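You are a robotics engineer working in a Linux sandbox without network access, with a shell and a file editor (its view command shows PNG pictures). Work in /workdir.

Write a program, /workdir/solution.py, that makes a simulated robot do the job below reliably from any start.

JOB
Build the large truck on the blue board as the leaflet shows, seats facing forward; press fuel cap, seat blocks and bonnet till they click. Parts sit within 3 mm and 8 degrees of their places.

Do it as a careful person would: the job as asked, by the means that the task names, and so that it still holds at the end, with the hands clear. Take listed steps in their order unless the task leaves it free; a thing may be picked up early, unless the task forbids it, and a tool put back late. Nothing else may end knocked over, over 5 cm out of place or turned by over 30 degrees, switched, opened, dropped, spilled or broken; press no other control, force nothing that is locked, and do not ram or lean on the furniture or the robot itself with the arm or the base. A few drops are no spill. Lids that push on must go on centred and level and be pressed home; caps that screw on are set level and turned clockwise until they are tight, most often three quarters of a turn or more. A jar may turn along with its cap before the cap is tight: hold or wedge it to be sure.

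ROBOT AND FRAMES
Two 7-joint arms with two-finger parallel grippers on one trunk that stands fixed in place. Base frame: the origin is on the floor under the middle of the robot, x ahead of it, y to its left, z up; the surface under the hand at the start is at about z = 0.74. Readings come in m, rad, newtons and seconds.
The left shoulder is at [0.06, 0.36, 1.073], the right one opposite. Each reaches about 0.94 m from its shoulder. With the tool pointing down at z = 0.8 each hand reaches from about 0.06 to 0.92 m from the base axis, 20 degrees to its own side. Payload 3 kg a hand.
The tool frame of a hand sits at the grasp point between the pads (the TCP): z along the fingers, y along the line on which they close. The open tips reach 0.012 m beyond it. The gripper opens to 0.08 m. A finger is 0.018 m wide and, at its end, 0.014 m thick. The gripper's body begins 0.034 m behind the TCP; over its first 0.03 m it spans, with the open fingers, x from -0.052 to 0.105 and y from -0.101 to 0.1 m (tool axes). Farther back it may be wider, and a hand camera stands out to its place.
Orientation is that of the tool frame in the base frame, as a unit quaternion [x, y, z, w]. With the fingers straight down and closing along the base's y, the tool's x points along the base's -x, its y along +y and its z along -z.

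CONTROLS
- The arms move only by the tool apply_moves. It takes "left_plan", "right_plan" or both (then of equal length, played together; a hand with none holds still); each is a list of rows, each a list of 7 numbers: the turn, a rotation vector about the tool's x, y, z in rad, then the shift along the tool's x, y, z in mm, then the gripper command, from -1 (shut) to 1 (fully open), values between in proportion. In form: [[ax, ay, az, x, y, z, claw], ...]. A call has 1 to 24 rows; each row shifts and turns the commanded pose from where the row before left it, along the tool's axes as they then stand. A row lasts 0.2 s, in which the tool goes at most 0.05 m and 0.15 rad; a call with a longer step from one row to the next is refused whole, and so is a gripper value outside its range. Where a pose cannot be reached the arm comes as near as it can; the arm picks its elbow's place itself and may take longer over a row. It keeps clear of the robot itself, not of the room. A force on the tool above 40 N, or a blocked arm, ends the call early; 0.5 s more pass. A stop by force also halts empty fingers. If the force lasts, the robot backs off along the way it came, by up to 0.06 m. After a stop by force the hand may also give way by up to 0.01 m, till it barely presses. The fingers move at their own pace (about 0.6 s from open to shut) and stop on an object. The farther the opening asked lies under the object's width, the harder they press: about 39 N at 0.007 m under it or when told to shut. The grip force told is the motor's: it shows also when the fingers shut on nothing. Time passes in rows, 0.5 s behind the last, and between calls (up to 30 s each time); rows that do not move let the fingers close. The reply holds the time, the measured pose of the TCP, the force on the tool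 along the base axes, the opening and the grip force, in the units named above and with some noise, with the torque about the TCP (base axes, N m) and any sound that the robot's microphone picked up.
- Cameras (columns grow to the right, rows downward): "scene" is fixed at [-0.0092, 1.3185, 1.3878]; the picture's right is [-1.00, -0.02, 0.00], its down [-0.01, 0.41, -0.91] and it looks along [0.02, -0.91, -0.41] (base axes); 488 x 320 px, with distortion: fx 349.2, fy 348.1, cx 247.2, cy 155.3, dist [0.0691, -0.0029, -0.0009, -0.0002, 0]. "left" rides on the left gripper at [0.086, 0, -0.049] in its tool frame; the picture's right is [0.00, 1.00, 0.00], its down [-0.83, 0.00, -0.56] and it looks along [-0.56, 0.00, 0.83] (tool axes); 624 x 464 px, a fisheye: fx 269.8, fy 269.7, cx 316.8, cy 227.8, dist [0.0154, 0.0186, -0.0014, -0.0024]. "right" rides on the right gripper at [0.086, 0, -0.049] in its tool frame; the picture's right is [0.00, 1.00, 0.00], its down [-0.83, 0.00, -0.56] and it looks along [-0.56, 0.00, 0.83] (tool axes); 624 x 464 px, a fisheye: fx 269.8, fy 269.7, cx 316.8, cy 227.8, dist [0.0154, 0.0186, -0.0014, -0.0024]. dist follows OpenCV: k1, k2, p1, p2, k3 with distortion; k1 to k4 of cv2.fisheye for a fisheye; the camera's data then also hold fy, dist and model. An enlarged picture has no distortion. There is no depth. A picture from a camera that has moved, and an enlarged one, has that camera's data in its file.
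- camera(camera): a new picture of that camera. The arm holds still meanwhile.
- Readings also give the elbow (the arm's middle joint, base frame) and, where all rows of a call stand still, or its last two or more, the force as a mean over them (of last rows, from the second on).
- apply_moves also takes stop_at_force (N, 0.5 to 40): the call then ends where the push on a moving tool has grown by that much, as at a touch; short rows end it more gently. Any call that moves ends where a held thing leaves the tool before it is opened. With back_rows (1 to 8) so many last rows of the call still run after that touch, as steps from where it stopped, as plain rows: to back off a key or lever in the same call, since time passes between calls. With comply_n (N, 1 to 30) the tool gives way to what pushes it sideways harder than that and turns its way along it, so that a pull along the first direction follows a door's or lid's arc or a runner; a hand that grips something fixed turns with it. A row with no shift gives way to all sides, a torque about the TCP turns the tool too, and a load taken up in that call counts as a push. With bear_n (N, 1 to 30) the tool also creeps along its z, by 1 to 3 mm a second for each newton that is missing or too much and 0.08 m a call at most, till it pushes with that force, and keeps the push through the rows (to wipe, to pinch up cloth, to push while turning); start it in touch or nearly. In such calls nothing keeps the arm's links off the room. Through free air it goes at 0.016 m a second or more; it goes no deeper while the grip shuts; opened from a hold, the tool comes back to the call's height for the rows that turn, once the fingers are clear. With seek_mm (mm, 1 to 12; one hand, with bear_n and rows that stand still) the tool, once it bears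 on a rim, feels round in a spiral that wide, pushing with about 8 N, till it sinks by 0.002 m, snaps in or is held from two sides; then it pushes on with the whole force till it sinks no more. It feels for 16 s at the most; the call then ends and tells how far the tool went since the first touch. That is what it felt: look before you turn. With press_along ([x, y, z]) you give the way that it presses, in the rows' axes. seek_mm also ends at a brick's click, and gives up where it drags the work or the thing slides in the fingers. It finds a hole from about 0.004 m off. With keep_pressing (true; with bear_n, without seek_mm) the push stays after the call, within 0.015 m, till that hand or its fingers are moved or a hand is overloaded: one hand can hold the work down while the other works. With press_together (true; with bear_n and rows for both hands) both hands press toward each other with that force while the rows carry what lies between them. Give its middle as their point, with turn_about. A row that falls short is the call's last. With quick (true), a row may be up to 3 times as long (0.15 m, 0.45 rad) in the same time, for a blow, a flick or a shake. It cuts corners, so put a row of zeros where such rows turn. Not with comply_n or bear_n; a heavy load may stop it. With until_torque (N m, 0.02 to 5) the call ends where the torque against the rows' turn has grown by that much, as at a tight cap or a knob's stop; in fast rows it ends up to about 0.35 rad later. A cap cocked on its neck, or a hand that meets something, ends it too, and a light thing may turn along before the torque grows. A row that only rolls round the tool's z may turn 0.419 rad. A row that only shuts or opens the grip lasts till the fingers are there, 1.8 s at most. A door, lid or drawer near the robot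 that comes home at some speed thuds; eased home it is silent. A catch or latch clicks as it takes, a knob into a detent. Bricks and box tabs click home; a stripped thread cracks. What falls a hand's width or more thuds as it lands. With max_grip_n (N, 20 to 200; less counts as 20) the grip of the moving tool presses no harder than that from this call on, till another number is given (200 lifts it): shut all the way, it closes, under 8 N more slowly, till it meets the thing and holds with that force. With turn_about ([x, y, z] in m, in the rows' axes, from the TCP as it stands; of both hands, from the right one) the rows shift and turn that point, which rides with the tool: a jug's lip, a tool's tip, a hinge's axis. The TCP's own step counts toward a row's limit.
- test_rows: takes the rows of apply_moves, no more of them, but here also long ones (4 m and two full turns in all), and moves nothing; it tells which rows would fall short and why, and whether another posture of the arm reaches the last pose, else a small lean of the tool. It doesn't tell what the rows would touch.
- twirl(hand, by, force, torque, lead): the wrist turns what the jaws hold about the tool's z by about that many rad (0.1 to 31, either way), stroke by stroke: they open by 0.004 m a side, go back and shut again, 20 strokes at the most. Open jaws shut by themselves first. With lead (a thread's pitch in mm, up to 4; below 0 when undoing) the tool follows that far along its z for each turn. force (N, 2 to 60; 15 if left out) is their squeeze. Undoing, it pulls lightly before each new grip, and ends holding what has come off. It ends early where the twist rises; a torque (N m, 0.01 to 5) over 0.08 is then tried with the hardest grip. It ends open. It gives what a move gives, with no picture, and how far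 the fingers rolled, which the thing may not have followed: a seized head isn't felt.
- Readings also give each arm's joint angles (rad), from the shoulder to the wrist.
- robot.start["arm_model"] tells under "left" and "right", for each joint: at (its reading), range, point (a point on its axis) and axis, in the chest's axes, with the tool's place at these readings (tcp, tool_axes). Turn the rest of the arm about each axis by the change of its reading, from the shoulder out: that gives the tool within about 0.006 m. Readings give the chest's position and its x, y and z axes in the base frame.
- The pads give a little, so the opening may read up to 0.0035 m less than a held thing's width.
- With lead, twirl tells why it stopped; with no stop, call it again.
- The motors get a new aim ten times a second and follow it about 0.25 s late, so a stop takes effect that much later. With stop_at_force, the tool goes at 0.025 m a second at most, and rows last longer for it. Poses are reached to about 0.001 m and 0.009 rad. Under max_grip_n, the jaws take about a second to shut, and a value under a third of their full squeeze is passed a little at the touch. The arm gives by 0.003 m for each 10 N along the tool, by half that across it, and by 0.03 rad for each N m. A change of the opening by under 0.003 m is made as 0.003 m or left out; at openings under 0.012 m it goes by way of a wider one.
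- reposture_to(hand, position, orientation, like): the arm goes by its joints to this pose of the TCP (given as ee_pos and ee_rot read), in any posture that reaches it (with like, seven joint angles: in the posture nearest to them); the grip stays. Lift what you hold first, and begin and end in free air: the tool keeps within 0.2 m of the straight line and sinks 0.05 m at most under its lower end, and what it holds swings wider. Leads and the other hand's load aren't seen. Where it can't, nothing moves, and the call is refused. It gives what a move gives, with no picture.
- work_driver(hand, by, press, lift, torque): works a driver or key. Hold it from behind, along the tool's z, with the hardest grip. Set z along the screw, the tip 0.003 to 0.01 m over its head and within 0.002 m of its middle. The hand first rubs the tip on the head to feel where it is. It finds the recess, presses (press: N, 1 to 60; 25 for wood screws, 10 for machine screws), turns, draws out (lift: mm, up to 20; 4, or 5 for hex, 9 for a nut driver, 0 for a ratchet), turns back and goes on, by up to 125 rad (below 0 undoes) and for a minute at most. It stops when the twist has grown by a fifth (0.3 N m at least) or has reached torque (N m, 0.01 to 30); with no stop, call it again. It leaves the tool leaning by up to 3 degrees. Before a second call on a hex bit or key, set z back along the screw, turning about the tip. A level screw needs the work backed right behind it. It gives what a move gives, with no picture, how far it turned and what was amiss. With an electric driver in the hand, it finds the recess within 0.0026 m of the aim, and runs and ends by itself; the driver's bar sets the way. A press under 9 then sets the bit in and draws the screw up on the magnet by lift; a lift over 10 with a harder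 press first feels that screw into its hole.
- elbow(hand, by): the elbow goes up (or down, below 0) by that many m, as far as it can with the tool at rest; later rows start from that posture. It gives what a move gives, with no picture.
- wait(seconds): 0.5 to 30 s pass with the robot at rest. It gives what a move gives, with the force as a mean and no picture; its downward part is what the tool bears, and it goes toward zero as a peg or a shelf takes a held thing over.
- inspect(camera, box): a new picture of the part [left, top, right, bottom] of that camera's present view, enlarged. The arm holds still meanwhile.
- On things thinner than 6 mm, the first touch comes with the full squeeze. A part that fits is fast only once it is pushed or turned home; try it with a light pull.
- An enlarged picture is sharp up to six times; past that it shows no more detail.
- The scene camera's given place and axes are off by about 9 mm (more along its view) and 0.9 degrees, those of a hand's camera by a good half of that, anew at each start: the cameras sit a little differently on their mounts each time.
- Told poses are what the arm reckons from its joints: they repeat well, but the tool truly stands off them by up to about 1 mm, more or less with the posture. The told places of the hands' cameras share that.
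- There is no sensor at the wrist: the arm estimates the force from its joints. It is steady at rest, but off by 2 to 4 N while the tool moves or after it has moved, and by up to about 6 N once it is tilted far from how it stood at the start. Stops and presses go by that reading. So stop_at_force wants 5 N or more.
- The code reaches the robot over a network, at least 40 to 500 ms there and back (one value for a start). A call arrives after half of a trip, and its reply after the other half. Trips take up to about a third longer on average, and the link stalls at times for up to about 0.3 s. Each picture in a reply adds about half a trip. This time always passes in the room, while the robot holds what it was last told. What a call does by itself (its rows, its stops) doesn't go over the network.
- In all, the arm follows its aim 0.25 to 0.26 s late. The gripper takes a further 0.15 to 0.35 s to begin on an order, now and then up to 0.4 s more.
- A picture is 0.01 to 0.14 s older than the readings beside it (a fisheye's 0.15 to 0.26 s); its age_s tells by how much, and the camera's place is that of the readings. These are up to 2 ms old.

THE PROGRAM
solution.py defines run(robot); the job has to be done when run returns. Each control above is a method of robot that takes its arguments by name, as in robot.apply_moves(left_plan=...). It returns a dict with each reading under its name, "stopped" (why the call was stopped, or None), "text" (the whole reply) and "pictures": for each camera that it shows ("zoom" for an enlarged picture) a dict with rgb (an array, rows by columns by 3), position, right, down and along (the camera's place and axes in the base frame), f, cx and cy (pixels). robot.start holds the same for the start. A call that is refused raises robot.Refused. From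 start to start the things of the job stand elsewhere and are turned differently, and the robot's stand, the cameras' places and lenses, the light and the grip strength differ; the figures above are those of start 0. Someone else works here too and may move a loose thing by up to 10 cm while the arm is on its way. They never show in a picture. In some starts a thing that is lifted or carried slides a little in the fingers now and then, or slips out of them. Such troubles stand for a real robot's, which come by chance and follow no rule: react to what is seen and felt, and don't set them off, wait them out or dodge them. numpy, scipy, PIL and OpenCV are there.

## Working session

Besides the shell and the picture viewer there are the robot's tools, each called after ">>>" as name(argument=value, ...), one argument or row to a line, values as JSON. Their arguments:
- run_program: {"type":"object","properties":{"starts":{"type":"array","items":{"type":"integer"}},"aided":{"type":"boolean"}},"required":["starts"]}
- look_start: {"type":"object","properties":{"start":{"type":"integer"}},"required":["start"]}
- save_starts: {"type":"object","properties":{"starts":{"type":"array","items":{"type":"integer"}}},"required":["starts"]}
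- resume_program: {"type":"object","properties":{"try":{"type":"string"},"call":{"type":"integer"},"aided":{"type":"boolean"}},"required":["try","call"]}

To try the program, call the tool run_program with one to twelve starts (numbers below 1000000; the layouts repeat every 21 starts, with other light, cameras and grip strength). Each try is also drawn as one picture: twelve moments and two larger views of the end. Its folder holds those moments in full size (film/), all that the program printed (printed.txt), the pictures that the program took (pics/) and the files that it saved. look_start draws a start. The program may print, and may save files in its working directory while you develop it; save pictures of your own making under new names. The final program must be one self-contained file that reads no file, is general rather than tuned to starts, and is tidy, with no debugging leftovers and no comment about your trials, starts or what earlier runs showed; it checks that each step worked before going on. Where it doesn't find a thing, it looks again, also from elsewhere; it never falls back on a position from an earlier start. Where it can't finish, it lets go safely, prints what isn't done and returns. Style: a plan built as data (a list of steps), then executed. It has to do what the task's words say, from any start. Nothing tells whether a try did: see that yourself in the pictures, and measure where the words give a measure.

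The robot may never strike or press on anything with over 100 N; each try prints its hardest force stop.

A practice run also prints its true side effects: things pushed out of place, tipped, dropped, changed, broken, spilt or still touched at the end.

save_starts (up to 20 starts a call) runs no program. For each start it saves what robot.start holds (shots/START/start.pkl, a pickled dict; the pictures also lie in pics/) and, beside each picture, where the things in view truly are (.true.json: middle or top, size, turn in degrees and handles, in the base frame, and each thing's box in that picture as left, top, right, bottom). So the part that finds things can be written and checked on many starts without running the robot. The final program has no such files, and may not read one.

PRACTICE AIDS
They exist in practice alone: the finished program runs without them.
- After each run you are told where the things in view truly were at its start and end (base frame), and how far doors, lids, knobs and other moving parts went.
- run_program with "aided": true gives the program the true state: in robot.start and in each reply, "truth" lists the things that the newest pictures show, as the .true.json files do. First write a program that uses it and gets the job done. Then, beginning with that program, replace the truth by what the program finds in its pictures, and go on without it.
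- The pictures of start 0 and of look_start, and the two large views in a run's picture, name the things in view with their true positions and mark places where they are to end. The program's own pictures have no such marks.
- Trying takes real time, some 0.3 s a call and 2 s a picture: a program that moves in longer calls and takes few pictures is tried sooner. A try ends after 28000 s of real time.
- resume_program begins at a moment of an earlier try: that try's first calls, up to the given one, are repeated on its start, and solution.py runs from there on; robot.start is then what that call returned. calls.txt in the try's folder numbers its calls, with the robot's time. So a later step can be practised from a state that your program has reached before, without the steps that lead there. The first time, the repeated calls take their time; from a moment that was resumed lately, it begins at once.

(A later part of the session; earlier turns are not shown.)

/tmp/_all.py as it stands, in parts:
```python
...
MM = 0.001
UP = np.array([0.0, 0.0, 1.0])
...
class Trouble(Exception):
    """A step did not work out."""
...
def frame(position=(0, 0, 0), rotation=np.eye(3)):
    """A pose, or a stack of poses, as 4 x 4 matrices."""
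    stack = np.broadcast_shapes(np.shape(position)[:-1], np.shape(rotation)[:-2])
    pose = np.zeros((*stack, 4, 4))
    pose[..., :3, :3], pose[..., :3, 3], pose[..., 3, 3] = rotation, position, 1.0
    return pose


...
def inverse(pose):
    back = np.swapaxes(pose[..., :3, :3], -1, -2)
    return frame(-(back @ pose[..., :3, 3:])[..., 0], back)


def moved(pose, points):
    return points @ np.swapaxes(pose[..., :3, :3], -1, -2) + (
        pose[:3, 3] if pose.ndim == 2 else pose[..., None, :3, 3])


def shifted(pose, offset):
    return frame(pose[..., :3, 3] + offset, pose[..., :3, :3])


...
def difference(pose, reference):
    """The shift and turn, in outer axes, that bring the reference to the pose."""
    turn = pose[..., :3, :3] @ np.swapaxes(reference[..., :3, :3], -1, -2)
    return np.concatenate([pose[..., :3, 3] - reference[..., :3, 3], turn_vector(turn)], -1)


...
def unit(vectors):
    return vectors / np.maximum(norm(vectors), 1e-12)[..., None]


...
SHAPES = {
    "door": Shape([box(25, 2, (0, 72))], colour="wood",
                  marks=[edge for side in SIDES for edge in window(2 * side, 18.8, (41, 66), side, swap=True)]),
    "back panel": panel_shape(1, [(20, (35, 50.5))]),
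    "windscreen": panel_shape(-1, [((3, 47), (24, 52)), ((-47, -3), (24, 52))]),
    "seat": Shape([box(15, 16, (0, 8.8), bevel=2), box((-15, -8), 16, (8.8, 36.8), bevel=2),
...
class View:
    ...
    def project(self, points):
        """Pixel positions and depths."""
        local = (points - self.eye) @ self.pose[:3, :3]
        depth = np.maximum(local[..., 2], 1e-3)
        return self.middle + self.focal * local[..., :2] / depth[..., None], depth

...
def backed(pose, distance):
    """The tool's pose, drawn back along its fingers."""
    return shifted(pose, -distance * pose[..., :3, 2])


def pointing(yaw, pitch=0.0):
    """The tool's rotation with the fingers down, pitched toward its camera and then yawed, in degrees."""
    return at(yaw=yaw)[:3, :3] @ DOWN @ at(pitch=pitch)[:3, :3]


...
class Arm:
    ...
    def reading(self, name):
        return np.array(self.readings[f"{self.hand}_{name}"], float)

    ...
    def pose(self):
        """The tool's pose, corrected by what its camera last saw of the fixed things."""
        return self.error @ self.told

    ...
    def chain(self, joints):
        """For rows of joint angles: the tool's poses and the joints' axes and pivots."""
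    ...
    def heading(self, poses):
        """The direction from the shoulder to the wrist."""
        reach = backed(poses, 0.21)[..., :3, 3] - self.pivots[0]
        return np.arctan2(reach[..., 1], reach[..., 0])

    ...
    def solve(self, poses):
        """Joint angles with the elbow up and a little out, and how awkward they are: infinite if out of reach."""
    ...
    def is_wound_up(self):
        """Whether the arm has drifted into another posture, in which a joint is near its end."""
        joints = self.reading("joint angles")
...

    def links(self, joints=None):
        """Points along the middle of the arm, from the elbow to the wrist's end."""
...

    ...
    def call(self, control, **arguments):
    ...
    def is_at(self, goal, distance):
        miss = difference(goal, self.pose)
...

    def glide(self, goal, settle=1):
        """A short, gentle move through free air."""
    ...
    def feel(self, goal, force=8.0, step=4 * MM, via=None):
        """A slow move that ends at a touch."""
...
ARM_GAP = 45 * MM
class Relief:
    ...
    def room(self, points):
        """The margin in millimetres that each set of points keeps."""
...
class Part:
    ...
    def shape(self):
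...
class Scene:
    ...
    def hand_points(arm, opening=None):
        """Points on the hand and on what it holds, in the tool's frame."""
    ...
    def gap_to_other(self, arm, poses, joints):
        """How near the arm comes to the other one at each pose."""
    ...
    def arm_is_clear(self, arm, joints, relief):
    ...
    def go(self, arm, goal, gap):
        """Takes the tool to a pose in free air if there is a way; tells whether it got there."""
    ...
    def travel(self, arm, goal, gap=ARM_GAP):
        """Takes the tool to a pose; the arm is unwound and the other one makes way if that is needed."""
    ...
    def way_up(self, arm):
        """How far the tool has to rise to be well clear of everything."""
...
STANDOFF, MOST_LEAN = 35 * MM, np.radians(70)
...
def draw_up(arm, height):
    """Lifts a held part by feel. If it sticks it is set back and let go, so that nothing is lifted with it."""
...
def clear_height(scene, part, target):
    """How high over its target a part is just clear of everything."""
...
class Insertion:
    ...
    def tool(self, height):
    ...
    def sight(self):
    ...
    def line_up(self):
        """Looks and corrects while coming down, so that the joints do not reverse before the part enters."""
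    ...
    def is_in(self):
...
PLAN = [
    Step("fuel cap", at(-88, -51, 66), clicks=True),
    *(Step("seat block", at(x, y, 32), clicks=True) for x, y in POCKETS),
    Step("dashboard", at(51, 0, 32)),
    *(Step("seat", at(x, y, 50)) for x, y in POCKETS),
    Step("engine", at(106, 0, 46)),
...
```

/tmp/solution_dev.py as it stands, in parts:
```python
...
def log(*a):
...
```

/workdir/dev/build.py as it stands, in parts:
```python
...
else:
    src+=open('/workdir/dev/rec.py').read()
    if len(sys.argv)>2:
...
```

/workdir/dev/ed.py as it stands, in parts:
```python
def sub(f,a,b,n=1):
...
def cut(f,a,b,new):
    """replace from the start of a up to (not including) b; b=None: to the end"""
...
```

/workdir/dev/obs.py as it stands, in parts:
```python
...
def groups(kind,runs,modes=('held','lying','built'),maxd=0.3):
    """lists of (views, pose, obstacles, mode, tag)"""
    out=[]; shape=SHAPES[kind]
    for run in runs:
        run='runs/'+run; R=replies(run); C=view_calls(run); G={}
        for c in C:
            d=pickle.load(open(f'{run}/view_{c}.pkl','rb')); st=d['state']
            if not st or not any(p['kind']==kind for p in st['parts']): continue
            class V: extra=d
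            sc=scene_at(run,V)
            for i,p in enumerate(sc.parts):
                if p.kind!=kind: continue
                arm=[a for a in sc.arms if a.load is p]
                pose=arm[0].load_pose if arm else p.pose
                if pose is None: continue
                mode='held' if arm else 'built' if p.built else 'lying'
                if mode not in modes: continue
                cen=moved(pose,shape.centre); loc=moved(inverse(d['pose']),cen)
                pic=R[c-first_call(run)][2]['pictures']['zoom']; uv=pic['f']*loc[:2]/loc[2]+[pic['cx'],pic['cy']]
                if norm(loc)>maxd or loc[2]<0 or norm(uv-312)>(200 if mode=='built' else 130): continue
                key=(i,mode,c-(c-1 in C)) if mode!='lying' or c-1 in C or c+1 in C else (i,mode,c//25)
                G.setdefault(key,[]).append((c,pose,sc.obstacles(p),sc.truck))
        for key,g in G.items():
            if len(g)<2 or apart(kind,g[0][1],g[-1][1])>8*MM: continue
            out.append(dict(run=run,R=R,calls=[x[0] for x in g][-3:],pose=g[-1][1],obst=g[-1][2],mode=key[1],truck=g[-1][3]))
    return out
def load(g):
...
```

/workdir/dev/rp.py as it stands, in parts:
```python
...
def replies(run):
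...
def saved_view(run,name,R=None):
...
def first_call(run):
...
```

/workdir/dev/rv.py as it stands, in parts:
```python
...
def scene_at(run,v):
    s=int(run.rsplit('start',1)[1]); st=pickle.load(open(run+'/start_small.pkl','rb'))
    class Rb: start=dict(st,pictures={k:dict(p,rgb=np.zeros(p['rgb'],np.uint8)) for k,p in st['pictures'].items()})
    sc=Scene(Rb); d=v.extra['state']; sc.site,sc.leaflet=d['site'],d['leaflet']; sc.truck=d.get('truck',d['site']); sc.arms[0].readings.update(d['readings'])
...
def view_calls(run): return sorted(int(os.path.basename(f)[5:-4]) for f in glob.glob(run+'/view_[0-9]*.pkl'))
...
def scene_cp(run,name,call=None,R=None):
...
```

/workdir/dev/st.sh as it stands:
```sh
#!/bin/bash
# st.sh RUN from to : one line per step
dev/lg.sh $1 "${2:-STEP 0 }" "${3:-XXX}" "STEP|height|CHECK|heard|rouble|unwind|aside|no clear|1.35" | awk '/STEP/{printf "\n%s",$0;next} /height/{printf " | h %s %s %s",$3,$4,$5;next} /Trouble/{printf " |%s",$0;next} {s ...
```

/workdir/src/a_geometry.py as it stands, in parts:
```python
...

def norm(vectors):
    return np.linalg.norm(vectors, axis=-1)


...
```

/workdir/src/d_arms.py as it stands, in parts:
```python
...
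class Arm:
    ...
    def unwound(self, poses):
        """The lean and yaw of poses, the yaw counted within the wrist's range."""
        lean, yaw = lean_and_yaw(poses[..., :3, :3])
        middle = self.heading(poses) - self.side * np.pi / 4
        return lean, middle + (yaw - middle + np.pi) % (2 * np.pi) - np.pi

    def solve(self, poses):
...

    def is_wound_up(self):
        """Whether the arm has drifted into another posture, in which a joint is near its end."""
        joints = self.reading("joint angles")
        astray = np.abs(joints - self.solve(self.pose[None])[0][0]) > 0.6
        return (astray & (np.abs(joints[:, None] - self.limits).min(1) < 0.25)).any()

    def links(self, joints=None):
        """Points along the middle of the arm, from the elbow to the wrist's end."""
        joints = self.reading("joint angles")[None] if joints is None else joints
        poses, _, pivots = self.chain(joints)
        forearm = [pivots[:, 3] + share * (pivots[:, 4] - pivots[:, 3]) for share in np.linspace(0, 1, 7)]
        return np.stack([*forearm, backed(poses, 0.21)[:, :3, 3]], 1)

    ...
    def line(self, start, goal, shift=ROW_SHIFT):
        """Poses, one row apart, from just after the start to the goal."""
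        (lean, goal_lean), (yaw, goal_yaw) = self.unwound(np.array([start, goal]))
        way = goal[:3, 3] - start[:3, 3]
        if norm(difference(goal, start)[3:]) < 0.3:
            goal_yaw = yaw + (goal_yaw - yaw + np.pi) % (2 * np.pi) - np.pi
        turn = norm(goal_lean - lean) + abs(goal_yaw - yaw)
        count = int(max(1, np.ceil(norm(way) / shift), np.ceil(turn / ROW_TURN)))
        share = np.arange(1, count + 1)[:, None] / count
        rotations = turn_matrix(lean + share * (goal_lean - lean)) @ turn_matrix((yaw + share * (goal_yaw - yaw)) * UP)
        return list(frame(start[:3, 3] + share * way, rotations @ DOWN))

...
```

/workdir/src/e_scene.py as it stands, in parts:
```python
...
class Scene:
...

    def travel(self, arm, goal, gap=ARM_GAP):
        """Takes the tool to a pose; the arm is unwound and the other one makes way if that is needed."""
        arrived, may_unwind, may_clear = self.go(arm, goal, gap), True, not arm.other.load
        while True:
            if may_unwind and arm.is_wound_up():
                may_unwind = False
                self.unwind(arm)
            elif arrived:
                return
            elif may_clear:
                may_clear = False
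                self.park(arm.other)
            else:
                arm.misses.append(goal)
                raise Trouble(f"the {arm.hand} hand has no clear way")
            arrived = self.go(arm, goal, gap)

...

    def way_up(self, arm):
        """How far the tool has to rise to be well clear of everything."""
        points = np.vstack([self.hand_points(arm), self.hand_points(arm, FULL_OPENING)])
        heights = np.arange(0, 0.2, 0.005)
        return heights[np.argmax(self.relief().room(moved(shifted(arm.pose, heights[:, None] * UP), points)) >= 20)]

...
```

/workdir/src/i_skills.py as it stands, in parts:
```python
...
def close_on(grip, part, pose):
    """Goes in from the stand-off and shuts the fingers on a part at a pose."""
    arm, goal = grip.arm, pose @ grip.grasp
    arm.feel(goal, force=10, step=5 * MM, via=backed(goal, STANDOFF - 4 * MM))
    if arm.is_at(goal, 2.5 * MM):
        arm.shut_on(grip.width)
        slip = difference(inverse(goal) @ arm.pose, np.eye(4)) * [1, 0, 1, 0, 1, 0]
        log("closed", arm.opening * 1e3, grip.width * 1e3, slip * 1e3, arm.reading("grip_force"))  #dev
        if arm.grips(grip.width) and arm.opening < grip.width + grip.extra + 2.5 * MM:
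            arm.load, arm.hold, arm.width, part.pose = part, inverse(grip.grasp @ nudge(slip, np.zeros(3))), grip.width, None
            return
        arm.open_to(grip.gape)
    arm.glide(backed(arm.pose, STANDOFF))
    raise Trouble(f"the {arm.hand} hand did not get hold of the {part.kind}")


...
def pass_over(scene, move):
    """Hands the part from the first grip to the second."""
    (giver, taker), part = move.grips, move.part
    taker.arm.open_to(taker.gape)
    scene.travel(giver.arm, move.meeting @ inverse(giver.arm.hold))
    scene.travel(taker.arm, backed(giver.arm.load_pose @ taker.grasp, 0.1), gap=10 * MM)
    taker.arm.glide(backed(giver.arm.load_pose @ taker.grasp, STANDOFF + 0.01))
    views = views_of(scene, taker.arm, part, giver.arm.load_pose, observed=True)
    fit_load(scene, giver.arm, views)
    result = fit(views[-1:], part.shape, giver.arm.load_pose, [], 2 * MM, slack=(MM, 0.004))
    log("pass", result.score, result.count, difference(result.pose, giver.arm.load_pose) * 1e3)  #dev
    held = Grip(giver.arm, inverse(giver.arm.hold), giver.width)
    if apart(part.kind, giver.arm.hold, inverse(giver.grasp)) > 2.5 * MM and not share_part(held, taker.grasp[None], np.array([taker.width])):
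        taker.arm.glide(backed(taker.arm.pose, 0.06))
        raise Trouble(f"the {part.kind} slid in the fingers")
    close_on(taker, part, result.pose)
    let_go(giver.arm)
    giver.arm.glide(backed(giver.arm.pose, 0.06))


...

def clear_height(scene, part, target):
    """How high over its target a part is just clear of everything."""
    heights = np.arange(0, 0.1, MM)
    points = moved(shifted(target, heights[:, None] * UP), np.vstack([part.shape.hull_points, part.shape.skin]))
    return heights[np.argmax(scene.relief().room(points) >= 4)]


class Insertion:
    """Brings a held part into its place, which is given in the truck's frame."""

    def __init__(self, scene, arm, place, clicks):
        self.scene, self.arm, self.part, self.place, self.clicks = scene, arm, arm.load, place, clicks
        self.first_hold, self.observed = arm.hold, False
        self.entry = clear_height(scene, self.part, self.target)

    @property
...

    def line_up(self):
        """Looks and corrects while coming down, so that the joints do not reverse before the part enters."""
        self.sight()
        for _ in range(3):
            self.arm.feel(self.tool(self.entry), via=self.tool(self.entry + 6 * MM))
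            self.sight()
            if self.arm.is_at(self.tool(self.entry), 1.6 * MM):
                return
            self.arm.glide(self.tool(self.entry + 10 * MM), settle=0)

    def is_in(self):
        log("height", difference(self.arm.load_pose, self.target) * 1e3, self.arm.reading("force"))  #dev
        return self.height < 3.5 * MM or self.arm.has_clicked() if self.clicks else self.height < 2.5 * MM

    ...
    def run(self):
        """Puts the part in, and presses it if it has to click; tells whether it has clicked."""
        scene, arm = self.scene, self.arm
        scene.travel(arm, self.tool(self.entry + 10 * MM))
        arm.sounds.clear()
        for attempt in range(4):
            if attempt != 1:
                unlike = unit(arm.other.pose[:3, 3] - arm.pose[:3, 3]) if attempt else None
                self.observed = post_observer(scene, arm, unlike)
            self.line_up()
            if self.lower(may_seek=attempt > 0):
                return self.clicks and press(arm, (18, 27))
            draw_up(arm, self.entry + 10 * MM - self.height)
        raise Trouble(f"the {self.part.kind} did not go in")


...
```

```bash
cd /workdir; export OMP_NUM_THREADS=1; cat dev/ed.py; cat > /tmp/e.py <<'E'
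import sys; sys.path.insert(0,'/workdir/dev')
from ed import *
cut('d','    def is_wound_up(self):','    def links(self','''    def is_wound_up(self):
        """Whether the arm has drifted into a posture in which a joint is needlessly near its end."""
        spare, usual = (np.abs(joints[:, None] - self.limits).min(1)
                        for joints in (self.reading("joint angles"), self.solve(self.pose[None])[0][0]))
        return ((spare < 0.22) & (usual > spare + 0.25)).any()

''')
sub('d','''        way = goal[:3, 3] - start[:3, 3]
        if norm(difference(goal, start)[3:]) < 0.3:
            goal_yaw = yaw + (goal_yaw - yaw + np.pi) % (2 * np.pi) - np.pi
''','''        way = goal[:3, 3] - start[:3, 3]
        if norm(difference(self.pose, start)[3:]) < 0.05:
            twist = self.reading("joint angles")[[4, 6]].sum()
            yaw = nearest_angle(yaw, self.heading(start) - np.sign(self.axes[0, 2]) * twist)
        if norm(difference(goal, start)[3:]) < 0.3:
            goal_yaw = nearest_angle(goal_yaw, yaw)
''')
sub('d','''        middle = self.heading(poses) - self.side * np.pi / 4
        return lean, middle + (yaw - middle + np.pi) % (2 * np.pi) - np.pi
''','''        return lean, nearest_angle(yaw, self.heading(poses) - self.side * np.pi / 4)
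''')
sub('a','''def norm(vectors):''','''def nearest_angle(angle, reference):
    """The same angle, counted within half a turn of a reference."""
    return reference + (angle - reference + np.pi) % (2 * np.pi) - np.pi


def norm(vectors):''')
cut('e','    def travel(self','    def way_up(self','''    def travel(self, arm, goal, gaps=(ARM_GAP,), may_clear=True):
        """Takes the tool to a pose; the arm is unwound and the other one makes way if that is needed."""
        unwindings, may_clear = 2, may_clear and not arm.other.load
        while True:
            arrived = any(self.go(arm, goal, gap) for gap in gaps)
            if unwindings and arm.is_wound_up() and self.unwind(arm):
                unwindings -= 1
            elif arrived and arm.is_at(goal, 4 * MM):
                return
            elif may_clear:
                may_clear = False
                self.park(arm.other)
            elif arrived and unwindings:
                unwindings = 0
            else:
                arm.misses.append(goal)
                raise Trouble(f"the {arm.hand} hand has no clear way")

    def home(self, arm):
        return frame((0.42, 0.7 * arm.side, self.site[2, 3] + 0.32), pointing(30 * arm.side))

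    def park(self, arm):
        if not arm.is_at(self.home(arm), 0.02):
            self.travel(arm, self.home(arm), (ARM_GAP, 5 * MM), may_clear=False)

    def swing_to(self, arm, pose):
        """Goes by the joints to a pose, in the arm's usual posture, if the way is clear; tells whether it did."""
        (usual,), (awkward,) = arm.solve(pose[None])
        joints, relief = np.linspace(arm.reading("joint angles"), usual, 40), self.relief()
        poses = arm.chain(joints)[0]
        if np.isinf(awkward) or relief.room(moved(shifted(poses, -0.03 * UP), self.hand_points(arm))).min() < 20:
            return False
        if not self.arm_is_clear(arm, joints, relief).all() or self.gap_to_other(arm, poses, joints).min() < ARM_GAP:
            return False
        told = inverse(arm.error) @ pose
        try:
            arm.call("reposture_to", hand=arm.hand, position=told[:3, 3].tolist(),
                     orientation=Rotation.from_matrix(told[:3, :3]).as_quat().tolist(), like=usual.tolist())
        except Trouble as trouble:
            log("swing", trouble)  #dev
            return False
        return True

    def unwind(self, arm):
        """Rises until there is room for the arm to swing back into its usual posture; tells whether it has."""
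        log("unwind", arm.hand, arm.reading("joint angles"))  #dev
        for _ in range(6):
            if self.swing_to(arm, arm.pose) or self.swing_to(arm, self.home(arm)):
                log("unwound", arm.hand, _, arm.pose[:3, 3], arm.reading("joint angles"))  #dev
                return True
            if arm.pose[2, 3] < self.site[2, 3] + 0.35:
                arm.glide(shifted(arm.pose, 0.06 * UP))
        return False

''')
sub('i','gap=10 * MM)','gaps=[10 * MM])')
sub('i','''    arm.glide(backed(arm.pose, STANDOFF))
    raise Trouble(f"the {arm.hand} hand did not get hold''','''    arm.misses.append(goal)
    arm.glide(backed(arm.pose, STANDOFF))
    raise Trouble(f"the {arm.hand} hand did not get hold''')
E
python3 /tmp/e.py; python3 dev/build.py dev/main_exp.py; for r in 0 2; do dev/st.sh 023_start$r | cut -c1-170; done
```

```text
def sub(f,a,b,n=1):
    f=f if '/' in f else '/workdir/src/'+[g for g in __import__('os').listdir('/workdir/src') if g.startswith(f+'_')][0]
    s=open(f).read(); assert s.count(a)>=1,(f,a); open(f,'w').write(s.replace(a,b) if n==0 else s.replace(a,b,n))
def cut(f,a,b,new):
    """replace from the start of a up to (not including) b; b=None: to the end"""
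    f=f if '/' in f else '/workdir/src/'+[g for g in __import__('os').listdir('/workdir/src') if g.startswith(f+'_')][0]
    s=open(f).read(); i=s.index(a); j=len(s) if b is None else s.index(b,i+1); open(f,'w').write(s[:i]+new+s[j:])
2365 lines

[57] 0 fuel cap | h 0.5 0.3 1.3 | snap
[88] 1 seat block | h -0.7 0.0 1.3 | snap
[115] 2 seat block | h 0.2 0.1 1.3 | snap
[142] 3 seat block | h -0.7 -0.4 1.4 | snap
[170] 4 seat block | look left 0.5 291 1 [0.3 0.0 0.2 -0.6 -0.1 -1.35] [-0.2 -0.2 2.38] | aside seat block left 28.0 9.0 [-0 -11 18 104 -29 -179.] |[205] ! seat block was
[243] 5 dashboard | h 0.5 0.6 0.2 | CHECK dashboard 0.4 0.4 601 [0.3 0.1 -0.1 -3.8 -0.5 0.07]
[274] 6 seat | h 0.1 -0.3 0.3 | CHECK seat 0.4 0.4 718 [-0.2 -0.0 0.2 0.3 -0.7 -2.04]
[306] 7 seat | h 0.5 -0.0 0.5 | CHECK seat 0.4 0.4 761 [0.3 -0.1 0.2 0.2 -0.9 3.17]
[351] 8 seat | h 0.0 0.3 0.4 | CHECK seat 0.4 0.4 785 [0.2 0.2 0.2 -0.0 -0.3 -1.43]
[394] 9 seat | no vantage 1 the left hand has no clear way | h -0.1 0.4 0.2 | CHECK seat 0.5 0.5 525 [-0.0 0.2 0.2 2.5 -2.1 -0.79]
[439] 10 engine | h 0.0 0.0 -0.3 | CHECK engine 0.5 0.5 666 [0.2 -0.0 -0.1 0.1 -5.2 8.19]
[464] 11 bonnet | h 0.2 0.4 4.5 | h -0.1 0.0 1.1 | snap
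[493] 12 back panel | h 0.1 -0.4 0.3 | CHECK back panel 0.6 0.6 453 [0.2 0.0 0.0 5.2 0.1 5.78]
[520] 13 windscreen | h -0.1 0.1 0 | CHECK windscreen 0.5 0.5 436 [-0.2 -0.1 0.1 -34.9 -0.4 1.27]
[549] 14 door | h 0.3 0.3 -0.0 | CHECK door 0.6 0.6 148 [-0.2 0.1 0.1 -0.2 1.7 6.2 ]
[577] 15 door | h 0.1 -0.3 -0.0 | CHECK door 0.5 0.5 165 [0.2 -0.3 0.3 -2.6 -10.4 -7.05]
[604] 16 door | h -0.5 -0.7 0.0 | CHECK door 0.6 0.6 181 [0.1 0.1 0.0 5.4 1.4 2.75]
[636] 17 door | h 0.3 0.1 0.0 | CHECK door 0.7 0.7 110 [0.0 0.0 0.0 -2.7 1.3 -5.12]
[665] 18 roof | h 0.1 0.4 -0.2 | CHECK roof 0.4 0.4 864 [0.2 0.7 -0.4 -0.1 -0.0 -3.21]
[694] 19 spare tyre | unwind | h -0.0 0.0 1.0 | CHECK spare tyre 0.4 0.4 168 [-0.0 0.1 0.9 1.2 -0.8 0.94]

[52] 0 fuel cap | h -0.0 0.1 1.1 | snap
[82] 1 seat block | no vantage 1.3 the right hand has no clear way | h 0.2 -0.0 1.2 | snap
[111] 2 seat block | h -0.3 -0.0 1.2 | snap
[141] 3 seat block | unwind | no vantage 1.3 the right hand has no clear way | h 0.2 -0.2 1.5 | snap
[173] 4 seat block | h -0.0 -0.0 3.2 | snap
[201] 5 dashboard | h 0.5 0.4 -0.1 | CHECK dashboard 0.3 0.3 623 [0.2 0.5 -0.2 8.2 -2.6 1.38]
[230] 6 seat | h 0.5 -0.2 0.4 | CHECK seat 0.4 0.4 676 [0.1 -0.1 0.3 0.6 -1.8 3.51]
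[262] 7 seat |[273] ! right hand has no clear way  | look right 0.4 2 1 [0.6 0.3 0.2 0.3 -1.3 -1.1 ] [-0.1 -0.0 -2.54] | line up [-0.2 0.5 12.6 -1.3 -3.4 -2.6 ] | h 0.2 0
[322] 8 seat | h 0.6 -0.2 0.2 | CHECK seat 0.4 0.4 763 [0.0 -0.1 0.2 2.2 3.2 -0.42]
[367] 9 seat | joint 0.5 [0.8 -0.0 0.3 1.5 -7.3 0.54] [-125.5 -191.3 14.0 -92.8 -68.2 -0.36] |[378] ! right hand has no clear way  | aside seat right 32.0 0.0 [5 0 7 -0 6
[453] 10 engine | aside engine right 44.0 0.0 [-0 1 19 -90 15 -180.] | h 0.0 -0.7 -0.5 | CHECK engine 0.5 0.5 668 [0.1 0.3 -0.1 -0.3 -4.4 1.24]
[497] 11 bonnet | h -0.7 -0.2 1.2 | snap
[528] 12 back panel | h -0.2 -0.1 -0.0 | CHECK back panel 0.6 0.6 452 [-0.3 -0.4 -0.0 7.2 -0.6 0.57]
[557] 13 windscreen | h -0.2 -0.2 0.0 | CHECK windscreen 0.4 0.5 434 [-0.3 -0.1 0.4 -22.5 4.6 12.88]
[584] 14 door | h -0.5 -1.9 29.3 | h -0.0 -2.0 29.2 | h -0.0 -1.9 29.8 | h 0.3 -2.0 29.8 | h -0.7 -0.9 27.1 | slid? 0.5 236 [-5.8 -0.6 -2.7 8.2 -96.9 -1.35] | h 1.1 0.1 2
[638] 15 door | h 0.3 -0.4 0.1 | CHECK door 0.5 0.5 184 [-0.3 0.0 0.1 1.6 8.6 1.95]
[666] 16 door | no vantage 1.2 the right hand has no clear way | look left 0.6 355 2 [0.3 0.8 0.1 -0.8 0.3 -0.33] [0 -0.1 -1.55] | h 0.1 -0.9 0.4 | CHECK door 0.5 0.5 177
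[696] 17 door | no vantage 1.2 the right hand has no clear way | h -0.0 -0.6 0.5 | CHECK door 0.6 0.6 154 [0.2 -0.2 -0.1 2.3 3.7 1.55]
[725] 18 roof | h 0.2 0.2 -0.3 | CHECK roof 0.4 0.4 841 [0.1 -0.2 -0.1 -2.7 1.1 0.49]
[753] 19 spare tyre | h 0.5 -0.5 0.5 | CHECK spare tyre 0.3 0.4 170 [0.1 0.0 0.8 -0.4 -1.6 0.9 ]
```

```bash
cd /workdir; export OMP_NUM_THREADS=1; W=160 dev/lg.sh 023_start2 "STEP 7 " "STEP 8" "move|reply|rouble|vantage|pass|closed" ; W=160 dev/lg.sh 023_start2 "STEP 9 " "STEP 10" "move|reply|rouble|vantage|pass|closed|aside|put|joint" ;  W=160 dev/lg.sh 023_start2 "STEP 14 " "STEP 15" "move|reply|rouble|vantage|pass|closed|aside|line|height|load|slid|CHECK"; python3 /tmp/j.py 023_start2 right 262 275
```

```text
[269] move 6.3 [('right', 32, ([10., 0., 3., 0., -75., -0.])), ('left', 32, ([-9., 0., 30., -180., -15., -180.]))]
[273] reply right [1 2.3 -1.5] ['right hand out of reach, approached as far as the arm can: row 5 (row 5: the arm would meet the other arm; short by 0.0 m and 0
[273] Trouble the right hand has no clear way 
[277] move 6.3 [('left', 32, ([10., 0., 3., 0., -60., -0.])), ('right', 7, ([-12., 0., 36., 90., 0., 180.]))]
[287] closed 31.6 32.0 [-0.0 0 -0.3 0 -4.7 -0 ] 18.3
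[298] pass 0.5 296 [0.0 0.3 -0.2 0.5 -0.1 -0.3 ]
[300] closed 6.4 7.0 [-0.8 -0 -0.6 0 0.4 0 ] 23.7
[308] no vantage 1 no camera gets a view of the place
[374] joint 0.5 [0.8 -0.0 0.3 1.5 -7.3 0.54] [-125.5 -191.3 14.0 -92.8 -68.2 -0.36]
[374] move 5.9 [('right', 32, ([7., 0., 6., -0., -90., 0.])), ('left', 32, ([-12., 0., 31., -180., 0., -180.]))]
[378] reply right [0.6 2.4 -0.8] ['right hand out of reach, approached as far as the arm can: row 10 (row 10: the arm would meet the other arm; short by 0.0 m a
[378] Trouble the right hand has no clear way 
[382] joint 0.5 [0.3 -0.0 0.1 1.9 -5.3 0.29] [-125.5 -191.3 14.0 -92.8 -68.2 -0.41]
[382] aside seat right 32.0 0.0 [5 0 7 -0 60 180.]
[388] joint 0.5 [-0.0 -0.0 -0.0 -0.3 -2.1 1.18] [-125.5 -191.4 13.9 -92.7 -68.1 -0.38]
[390] closed 31.9 32.0 [0.4 -0 0.0 0 -5.4 0 ] 19.0
[391] put down seat [300.9 46.1 13.1 -123.2 -68.1 0.11]
[401] Trouble the seat was not where it had been 
[413] joint 0.5 [-0.0 -0.4 0.3 3.4 -0.1 0 ] [306.8 54.4 14.9 -144.8 -89.5 21.69]
[413] move 3.8 [('right', 32, ([7., 0., 6., 180., 90., 0.])), ('left', 7, ([-12., 1., 37., -90., -15., -180.]))]
[419] joint 0.5 [0.0 0.1 -0.1 0.8 1.2 -1.48] [306.6 54.4 14.8 -150.3 -89.6 27.12]
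[421] closed 31.9 32.0 [-0.0 0 -0.1 -0 5.2 -0 ] 18.3
[429] pass 0.5 306 [0.0 -0.0 -0.1 0.1 0.4 -0.2 ]
[431] closed 6.4 7.0 [0.6 -0 0 -0 7.4 0 ] 20.3
[440] no vantage 1 no camera gets a view of the place
[587] move 0.9 [('left', 4, ([-4., 0., 66., 0., -15., 180.]))]
[595] closed 3.9 4.0 [0.1 -0 -0.6 0 -2.1 -0 ] 19.0
[600] no vantage 1 no camera gets a view of the place
[603] load door 0.5 259 [0.2 -0.2 -0.9 -6.0 5.6 -0.72]
[603] line up [-1.4 -0.5 87.8 3.9 -5.5 1.25]
[606] load door 0.5 260 [-0.7 -0.5 -0.2 0.4 3.6 0.2 ]
[606] line up [-0.0 0.2 78.0 6.3 2.8 -8.06]
[608] height [-0.5 -1.9 29.3 -2.4 1.7 0.39] [0 -0.3 0.7]
[609] height [-0.0 -2.0 29.2 -2.4 1.7 0.39] [-0.2 -0.3 0.5]
[612] load door 0.5 263 [-0.0 0.3 -0.6 2.3 -6.2 3.74]
[612] line up [-0.7 -2.6 87.1 -8.9 5.8 -2.51]
[615] load door 0.5 262 [-0.2 -0.3 -0.0 0.2 1.2 1.22]
[615] line up [0.5 0.2 78.1 3.6 -1.2 5.51]
[617] height [-0.0 -1.9 29.8 -6.2 -1.5 -3.08] [1.4 -0.8 1.5]
[618] height [0.3 -2.0 29.8 -6.2 -1.5 -3.08] [1.5 -0.8 1 ]
[619] reply left [-0.1 1.6 8.2] ['went: [-0.0012, 0.0008, -0.0027]']
[620] height [-0.7 -0.9 27.1 -7.7 -4.8 -10.62] [1.9 -0.6 2.3]
[621] no vantage 1 no camera gets a view of the place
[625] load door 0.3 260 [0.2 -0.0 -0.3 -0.7 -1.2 -0.58]
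[625] slid? 0.5 236 [-5.8 -0.6 -2.7 8.2 -96.9 -1.35]
[625] line up [-1.8 -6.8 87.5 -103.1 7.5 -7.73]
[628] load door 0.6 229 [0.0 0.2 0.3 0.6 -0.7 0.38]
[628] line up [-0.2 0.0 78.3 5.5 0.3 -2.02]
[630] height [1.1 0.1 29.8 -4.2 -1.0 -2.31] [-0.7 -1.5 -0.2]
[632] height [0.5 0.7 -0.0 -1.4 -1.0 -2.3 ] [-2 -1.4 8.1]
[638] CHECK door 0.5 0.5 162 [0.2 -0.0 -0.0 -3.3 -0.3 4.29]
262 apply 1 [0.44 0.16 0.87] lean [0. 0.] yaw 90.0 [ 0.41  0.65  0.58  1.81 -0.46  0.83 -0.35] mine [ 0.5  0.6  0.5  1.8 -0.4  0.8 -0.4] 0.0 
263 apply 21 [ 0.42 -0.7   1.06] lean [ 0. -0.] yaw -30.0 [-0.68 -0.14 -0.08  2.25 -0.01  1.03 -0.22] mine [-1.3 -0.2  0.5  2.3  0.1  1.  -0.3] 0.0 
270 apply 1 [ 0.42 -0.7   1.06] lean [ 0. -0.] yaw -30.0 [-0.68 -0.14 -0.08  2.26 -0.01  1.03 -0.22] mine [-1.3 -0.2  0.5  2.3  0.1  1.  -0.3] 0.0 
272 apply 24 [0.3  0.03 0.88] lean [ -2. -28.] yaw 130.0 [-0.71 -0.33  1.82  2.63 -0.52  0.28 -0.63] mine [ 0.5  0.1  0.5  2.6 -1.1  0.6 -0.2] 0.1 
273 apply 8 [0.23 0.18 0.84] lean [ -2. -34.] yaw 163.0 [-1.   -0.59  2.36  2.21 -0.4   0.49 -1.02] mine [ 0.9  0.5  0.5  2.1 -1.2  0.9 -0.6] 0.1 R
274 apply 16 [ 0.26 -0.08  0.86] lean [-17.  30.] yaw 210.0 [-1.5  -0.19  2.38  2.49  0.35  1.12 -3.08] mine [ 0.3  0.2  0.6  2.5  0.1  1.1 -2.9] 0.0 
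```

```bash
cd /workdir; export OMP_NUM_THREADS=1; sed -n '/STEP 14/,/STEP 15/p' runs/023_start2/log.txt | grep -E "look" | sed -E 's/ +/ /g' | cut -c1-130; python3 dev/rv.py 023_start2 614 615 628 && echo ok
```

```text
[587 1244s] look left 0.37 343 7 [ 1.44 0.36 0.54 -0.8 1.2 -1.15] [ 0.02 0.1 -1.12]
[593 1257s] look left 0.0 1 1 [ 1.48 0.74 1.1 -0.07 -0.95 0.14] [ 0.02 0.1 -1.12]
[602 1277s] look right 0.67 159 1 [ 0.24 0.13 0.13 -1.05 -0.29 -1.9 ] [ 0.24 -0.18 -1.07]
[603 1277s] look left 0.56 485 1 [ 0.52 0.15 0. -0. 0.28 -0.37] [ 0. 0.1 -1.74]
[605 1280s] look right 0.66 182 1 [ 0.3 0.25 0.12 -0.97 -0.18 -1.18] [ 0.15 -0.13 -1.75]
[606 1280s] look left 0.59 432 2 [ 0.5 0.43 0.02 -0. -0.11 -0.73] [-0.04 0.06 -1.81]
[611 1296s] look right 0.65 172 1 [ 0.21 0.1 0.19 -0.69 -0.55 -0.93] [ 0.14 -0.15 -1.68]
[612 1296s] look left 0.61 440 1 [ 0.22 0.31 0.01 -0.27 0.79 -0.38] [ 0.02 0.08 -1.56]
[614 1298s] look right 0.65 181 1 [ 0.27 0.18 0.13 -0.95 -0.25 -1.24] [ 0.15 -0.13 -1.59]
[615 1298s] look left 0.6 428 1 [ 0.54 0.22 0.22 -0.38 0.06 -0.07] [-0.05 0.04 -1.32]
[624 1341s] look right 0.52 449 1 [-0.68 -0. -0.41 1.17 -1.33 -0.23] [ 0.01 -0.29 -2.75]
[625 1341s] look left 0.59 439 1 [ 0.4 0.27 -0.01 -0.41 -0.04 -0.32] [-0.03 -0.09 -1.82]
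[627 1346s] look right 0.48 486 1 [-0.67 -0.07 -0.2 0.17 -1.39 -0.23] [-0.01 -0.27 -2.57]
[628 1346s] look left 0.56 475 1 [-0.03 0.45 0.21 0.41 -0.98 -0.08] [-0.12 -0.1 -1.15]
[636 1367s] look right 0.41 496 1 [-0.35 -0.03 -0.03 -0.46 -1. 0.03] [ 0.09 -0.22 -1.57]
[637 1367s] look left 0.61 284 2 [ 0.1 0.68 0.31 -0.09 -0.09 0.41] [ 0. -0.35 -2.12]
ok
```

View /tmp/a.png

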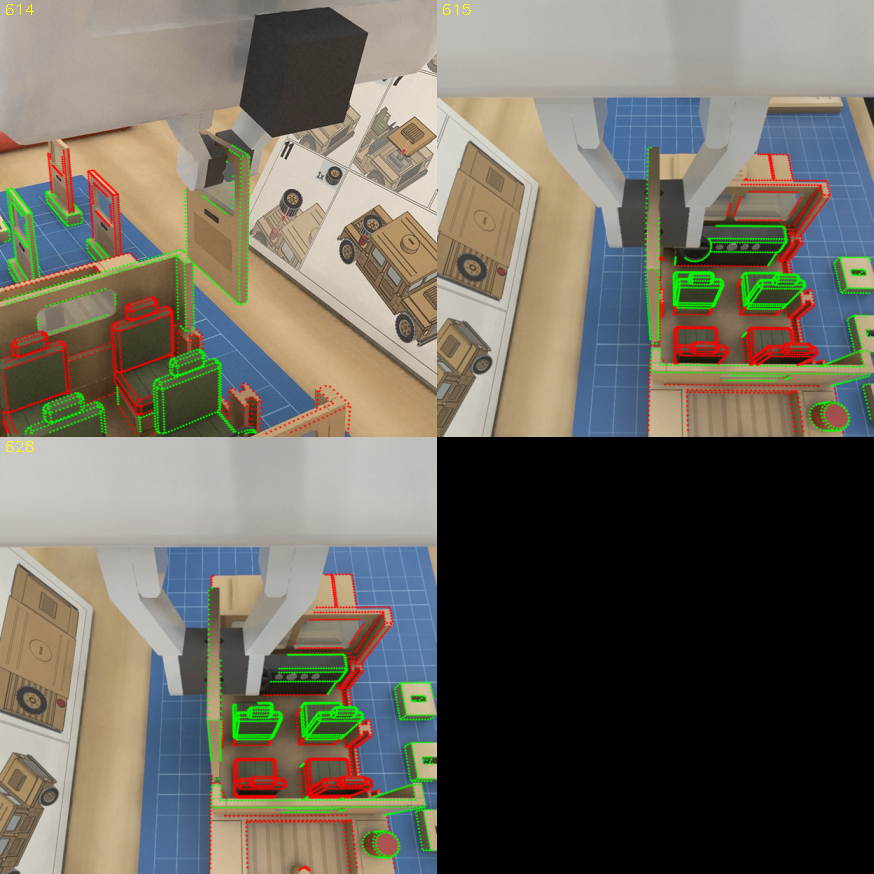

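```bash
cd /workdir; export OMP_NUM_THREADS=1; cat > /tmp/d.py <<'E'
import sys; sys.path.insert(0,'/workdir/dev')
from rv import *
best={}
for run in ['runs/023_start2','runs/023_start0']:
  R=replies(run)
  for c in view_calls(run):
    if not 500<c<640: continue
    d=pickle.load(open(f'{run}/view_{c}.pkl','rb')); st=d['state']
    pic=R[c-first_call(run)][2]['pictures']['zoom']
    for p in st['parts']:
        if p['kind']=='door' and p['pose'] is not None and not p['built']:
            cen=moved(p['pose'],SHAPES['door'].centre); loc=moved(inverse(d['pose']),cen); uv=pic['f']*loc[:2]/loc[2]+[pic['cx'],pic['cy']]
            s=unit(d['pose'][:3,3]-cen)@st['site'][:3,1]; size=pic['f']/loc[2]*abs(s)
            if loc[2]>0 and norm(uv-312)<230 and size>best.get(s>0,(0,))[0]: best[s>0]=(size,run,c,p['pose'],R)
ims=[]
for k,(size,run,c,pose,R) in best.items():
    v=saved_view(run,c,R); side=1 if k else -1
    pts=moved(pose,np.array([(-35,2*side,80),(35,2*side,80),(35,2*side,-5),(-35,2*side,-5)])*MM)
    H=cv2.getPerspectiveTransform(np.float32(v.project(pts)[0]),np.float32([(0,0),(280,0),(280,340),(0,340)]))
    im=cv2.warpPerspective(np.clip(np.exp(v.image)-10,0,255).astype(np.uint8),H,(280,340)); ims.append(im); print('+Y side' if k else '-Y side',run,c,size)
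cv2.imwrite('/tmp/a.png',np.hstack(ims)[...,::-1])
E
python3 /tmp/d.py
```

```text
-Y side runs/023_start0 551 1224.4320398499717
+Y side runs/023_start0 606 1462.1800905208454
```

View /tmp/a.png

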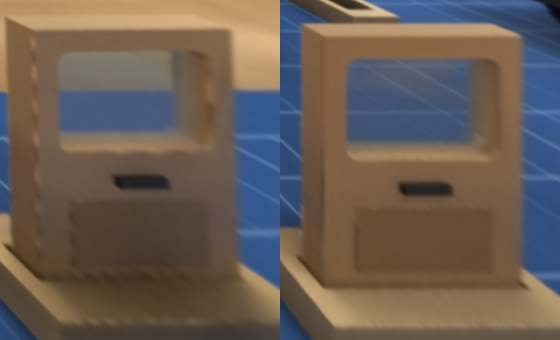

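```bash
cd /workdir; export OMP_NUM_THREADS=1; cat > /tmp/e.py <<'E'
import sys; sys.path.insert(0,'/workdir/dev')
from ed import *
cut('d','    def is_wound_up(self):','    def links(self','''    def is_wound_up(self, stuck):
        """Whether the arm has drifted so that a joint is needlessly near its end, or at all if it is stuck."""
        joints = np.array([self.reading("joint angles"), self.solve(self.pose[None])[0][0]])
        spare, usual = np.abs(joints[..., None] - self.limits).min(-1)
        return ((spare < 0.22) & (usual > spare + 0.25)).any() or (stuck and np.ptp(joints, axis=0).max() > 0.9)

''')
cut('e','    def travel(self','    def home(self','''    def travel(self, arm, goal, gaps=(ARM_GAP,), may_clear=True):
        """Takes the tool to a pose; the arm is unwound and the other one makes way if that is needed."""
        unwindings, may_clear = 2, may_clear and not arm.other.load
        while True:
            start = arm.pose
            arrived = any(self.go(arm, goal, gap) for gap in gaps)
            if unwindings and arm.is_wound_up(stuck=not arrived and not (may_clear and arm.is_at(start, MM))):
                unwindings = unwindings - 1 if self.unwind(arm) else 0
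            elif arrived:
                return
            elif may_clear:
                may_clear, unwindings = False, max(1, unwindings)
                self.park(arm.other)
            else:
                arm.misses.append(goal)
                raise Trouble(f"the {arm.hand} hand has no clear way")

''')
cut('i','def clear_height(','class Insertion','''def clear_height(scene, part, target, margin):
    """How high over its target a part is just clear of everything, by a margin in millimetres."""
    heights = np.arange(0, 0.1, MM)
    points = moved(shifted(target, heights[:, None] * UP), np.vstack([part.shape.hull_points, part.shape.skin]))
    return heights[np.argmax(scene.relief().room(points) >= margin)]


''')
sub('i','''        self.entry = clear_height(scene, self.part, self.target)
''','''        self.clear, mouth = (clear_height(scene, self.part, self.target, margin) for margin in (4, 1))
        self.entry = mouth + 3 * MM if mouth < self.clear - 15 * MM else self.clear
''')
cut('i','    def line_up(self):','    def is_in(self','''    def line_up(self, height):
        """Looks and corrects while coming down, so that the joints do not reverse before the part enters."""
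        for _ in range(3):
            self.arm.feel(self.tool(height), via=self.tool(height + 6 * MM))
            self.sight()
            if self.arm.is_at(self.tool(height), 1.6 * MM):
                return
            self.arm.glide(self.tool(max(self.height, height + 10 * MM)), settle=0)

''')
sub('i','scene.travel(arm, self.tool(self.entry + 10 * MM))','scene.travel(arm, self.tool(self.clear + 10 * MM))')
sub('i','''            self.line_up()
''','''            self.sight()
            for height in sorted({self.clear, self.entry}, reverse=True):
                self.line_up(height)
''')
sub('i','draw_up(arm, self.entry + 10 * MM - self.height)','draw_up(arm, self.clear + 10 * MM - self.height)')
E
python3 /tmp/e.py; python3 dev/build.py dev/main_exp.py; cat > /tmp/t.py <<'E'
import sys; sys.path.insert(0,'/workdir/dev')
from rv import *
for run in ('runs/023_start2','runs/023_start0'):
  out=[]
  for k,step in enumerate(PLAN):
    sc=scene_cp(run,'s%d'%k); out.append((step.kind[:6],*[int(round(clear_height(sc,Part(step.kind),sc.truck@step.place,m)*1e3)) for m in (4,1)]))
  print(out)
E
python3 /tmp/t.py;  W=160 dev/lg.sh 023_start3 "STEP 5 " "STEP 6" "move|reply|rouble|vantage|pass|closed|aside|line|height|load|slid|CHECK|look"
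```

```text
2366 lines
[('fuel c', 10, 8), ('seat b', 9, 6), ('seat b', 9, 6), ('seat b', 9, 6), ('seat b', 9, 6), ('dashbo', 38, 6), ('seat', 13, 10), ('seat', 13, 10), ('seat', 13, 10), ('seat', 13, 10), ('engine', 9, 6), ('bonnet', 9, 7), ('back p', 22, 19), ('windsc', 25, 19), ('door', 78, 31), ('door', 78, 31), ('door', 78, 31), ('door', 78, 31), ('roof', 9, 7), ('spare ', 20, 17)]
[('fuel c', 10, 8), ('seat b', 9, 6), ('seat b', 9, 6), ('seat b', 9, 6), ('seat b', 9, 6), ('dashbo', 38, 6), ('seat', 13, 10), ('seat', 13, 10), ('seat', 13, 10), ('seat', 13, 10), ('engine', 9, 6), ('bonnet', 9, 7), ('back p', 22, 19), ('windsc', 25, 19), ('door', 78, 31), ('door', 78, 31), ('door', 78, 31), ('door', 78, 31), ('roof', 9, 7), ('spare ', 20, 17)]
[220] look left 0.4 211 5 [-0.3 0.4 -0.0 -0.9 -0.1 1.8 ] [-3.3 -4.2 -1.49]
[222] look left 0.0 1 1 [0.7 -0.6 0.4 -0.8 -0.6 0.54] [-3.3 -4.2 -1.49]
[222] move 3.5 [('left', 16, ([-1., 0., 48., -90., -0., -180.]))]
[227] look left 0.0 3 1 [0.9 -0.0 0.5 -0.3 -0.5 1.78] [-3.3 -4.2 -1.49]
[229] closed 15.1 16.0 [0.6 0 -0.4 0 -1.4 0 ] 19.4
[239] look right 0.6 1184 3 [2.0 0.7 -0.1 -0.3 -1.3 2.85] [-4.0 -3.7 -11.42]
[240] look left 0.6 950 2 [0.1 0.2 -0 -2.0 -0.5 1.89] [-6.7 -2.6 -15.55]
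[240] load dashboard 0.5 490 [-0.3 0.2 -0.3 6.4 0.6 0.76]
[240] line up [2.4 -0.8 19.3 -6.4 -0.4 17.06]
[242] look right 0.6 1171 2 [-0.1 0.9 0.0 -1.1 -0.7 0.06] [-6.1 -3.2 -16.04]
[243] look left 0.7 919 2 [0.6 -0.2 -0.0 -2.0 0.0 0.19] [-6.3 -3.1 -17.43]
[243] load dashboard 0.5 475 [-0.3 -0.0 0.1 0.2 -2.4 1.05]
[243] line up [0.5 -0 8.8 -6.7 -2.2 2.17]
[244] height [-0.1 -0.5 4.7 1.2 -2.2 -7.83] [1 2.1 2.1]
[245] height [-0.0 -0.5 4.7 1.2 -2.2 -7.83] [1.3 1.7 2.3]
[247] look right 0.6 1191 1 [-0.2 0.8 0.0 -1.0 -0.2 -0.83] [-6.0 -3.1 -16.97]
[248] look left 0.6 1010 2 [0.6 -0.2 0.1 -1.6 0.0 0.04] [-6.2 -3.1 -17.64]
[248] load dashboard 0.5 490 [0.2 0.1 -0.1 0.6 -0.0 -1.59]
[248] line up [-0.1 -0.5 18.3 1.0 -2.2 -6.16]
[250] look right 0.6 1171 1 [-0.1 0.9 -0 -1.1 -0.7 -0.41] [-6.0 -3.3 -16.6 ]
[251] look left 0.7 921 2 [0.5 -0.1 -0.1 -1.8 0.2 0.03] [-6.1 -3.2 -17.2 ]
[251] load dashboard 0.5 475 [-0.3 -0.0 -0.1 -1.5 0.4 1.47]
[251] line up [-0.1 0.5 8.8 2.4 6.2 1.94]
[252] height [0.0 0.0 4.9 2.3 -1.7 1.92] [0.6 2.2 3.4]
[253] height [0.1 -0.3 4.8 2.3 -1.7 1.92] [0.5 1.7 2.5]
[254] reply left [1.5 4.4 7.1] ['went: [0.0007, -0.0011, -0.0028]']
[255] height [1.0 -0.8 2.0 4.3 -7.7 3.91] [1.1 1.2 4.4]
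[259] look right 0.6 1221 2 [-0.2 0.0 -0.1 -0.7 0.0 -1.06] [-6.1 -2.4 -19.13]
[260] look left 0.6 1007 2 [0.5 -0.7 0.0 -1.3 0.4 0.35] [-6.2 -2.0 -19.81]
[260] CHECK dashboard 0.2 0.5 560 [6.8 -0.0 2.4 0.0 -64.6 8.64]
[263] look left 0.6 824 2 [0.3 -0.0 0.2 -1.4 1.3 -0.09] [-6.3 -1.5 -19.94]
[265] look left 0.6 986 1 [0.4 -0.2 -0.1 -1.2 0.1 0.55] [-6.2 -1.5 -19.9 ]
[265] CHECK dashboard 0.2 0.4 622 [6.9 0.1 2.5 4.5 -67.8 8.97]
[265] Trouble the dashboard sits badly 
[267] look left 0.6 836 1 [0.3 0.1 0.2 -1.7 1.0 -0.29] [-6.3 -1.3 -19.87]
[269] look left 0.6 1076 2 [0.6 -0.2 -0.0 -1.7 -0.7 0.84] [-6.2 -1.4 -20.28]
[269] move 3.3 [('left', 16, ([-1., 0., 48., 90., 0., 180.]))]
[275] look left 0.6 1002 2 [0.5 0.0 0.0 -1.1 0.2 0.78] [-6.3 -1.7 -18.79]
[277] closed 15.1 16.0 [0.0 0 -0.4 0 -4.0 -0 ] 19.1
[281] no vantage 1 no camera gets a view of the place
[284] look right 0.6 736 2 [-0.4 0.0 0.1 -1.0 -0.7 -2.42] [-6.4 -1.9 -20.35]
[285] look left 0.7 1149 1 [0.6 -0.2 0.0 -0.3 0.0 -0.55] [-6.4 -2.0 -20.39]
[285] load dashboard 0.5 674 [-0.9 -0.4 0.1 8.4 -5.6 1.36]
[285] line up [-0.5 -0.0 49.0 12.1 7.4 1.74]
[287] look right 0.6 764 2 [-0.3 0.3 0.0 -1.2 -0.7 -2.23] [-6.4 -2.1 -20.01]
[288] look left 0.7 1146 2 [0.4 -0.4 0.1 -0.4 0.3 -0.77] [-6.4 -2.0 -20.17]
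[288] load dashboard 0.4 659 [0.3 -0.4 -0.0 2.8 1.1 -0.45]
[288] line up [-0.2 -0.1 37.2 -1.1 -5.3 -4.18]
[290] height [-0.0 -0.0 -0.3 0.9 2.6 -4.23] [-0.2 2.2 1 ]
[294] look right 0.6 1031 1 [-0.3 -0.1 0.1 -0.5 -0.6 -1.83] [-6.3 -2 -19.72]
[295] look left 0.6 963 1 [0.5 0.0 0.0 -0.6 0.2 -0.12] [-6.4 -1.9 -19.56]
[295] CHECK dashboard 0.4 0.4 538 [0.2 0.0 -0.2 -0.5 -0.0 4.55]
```

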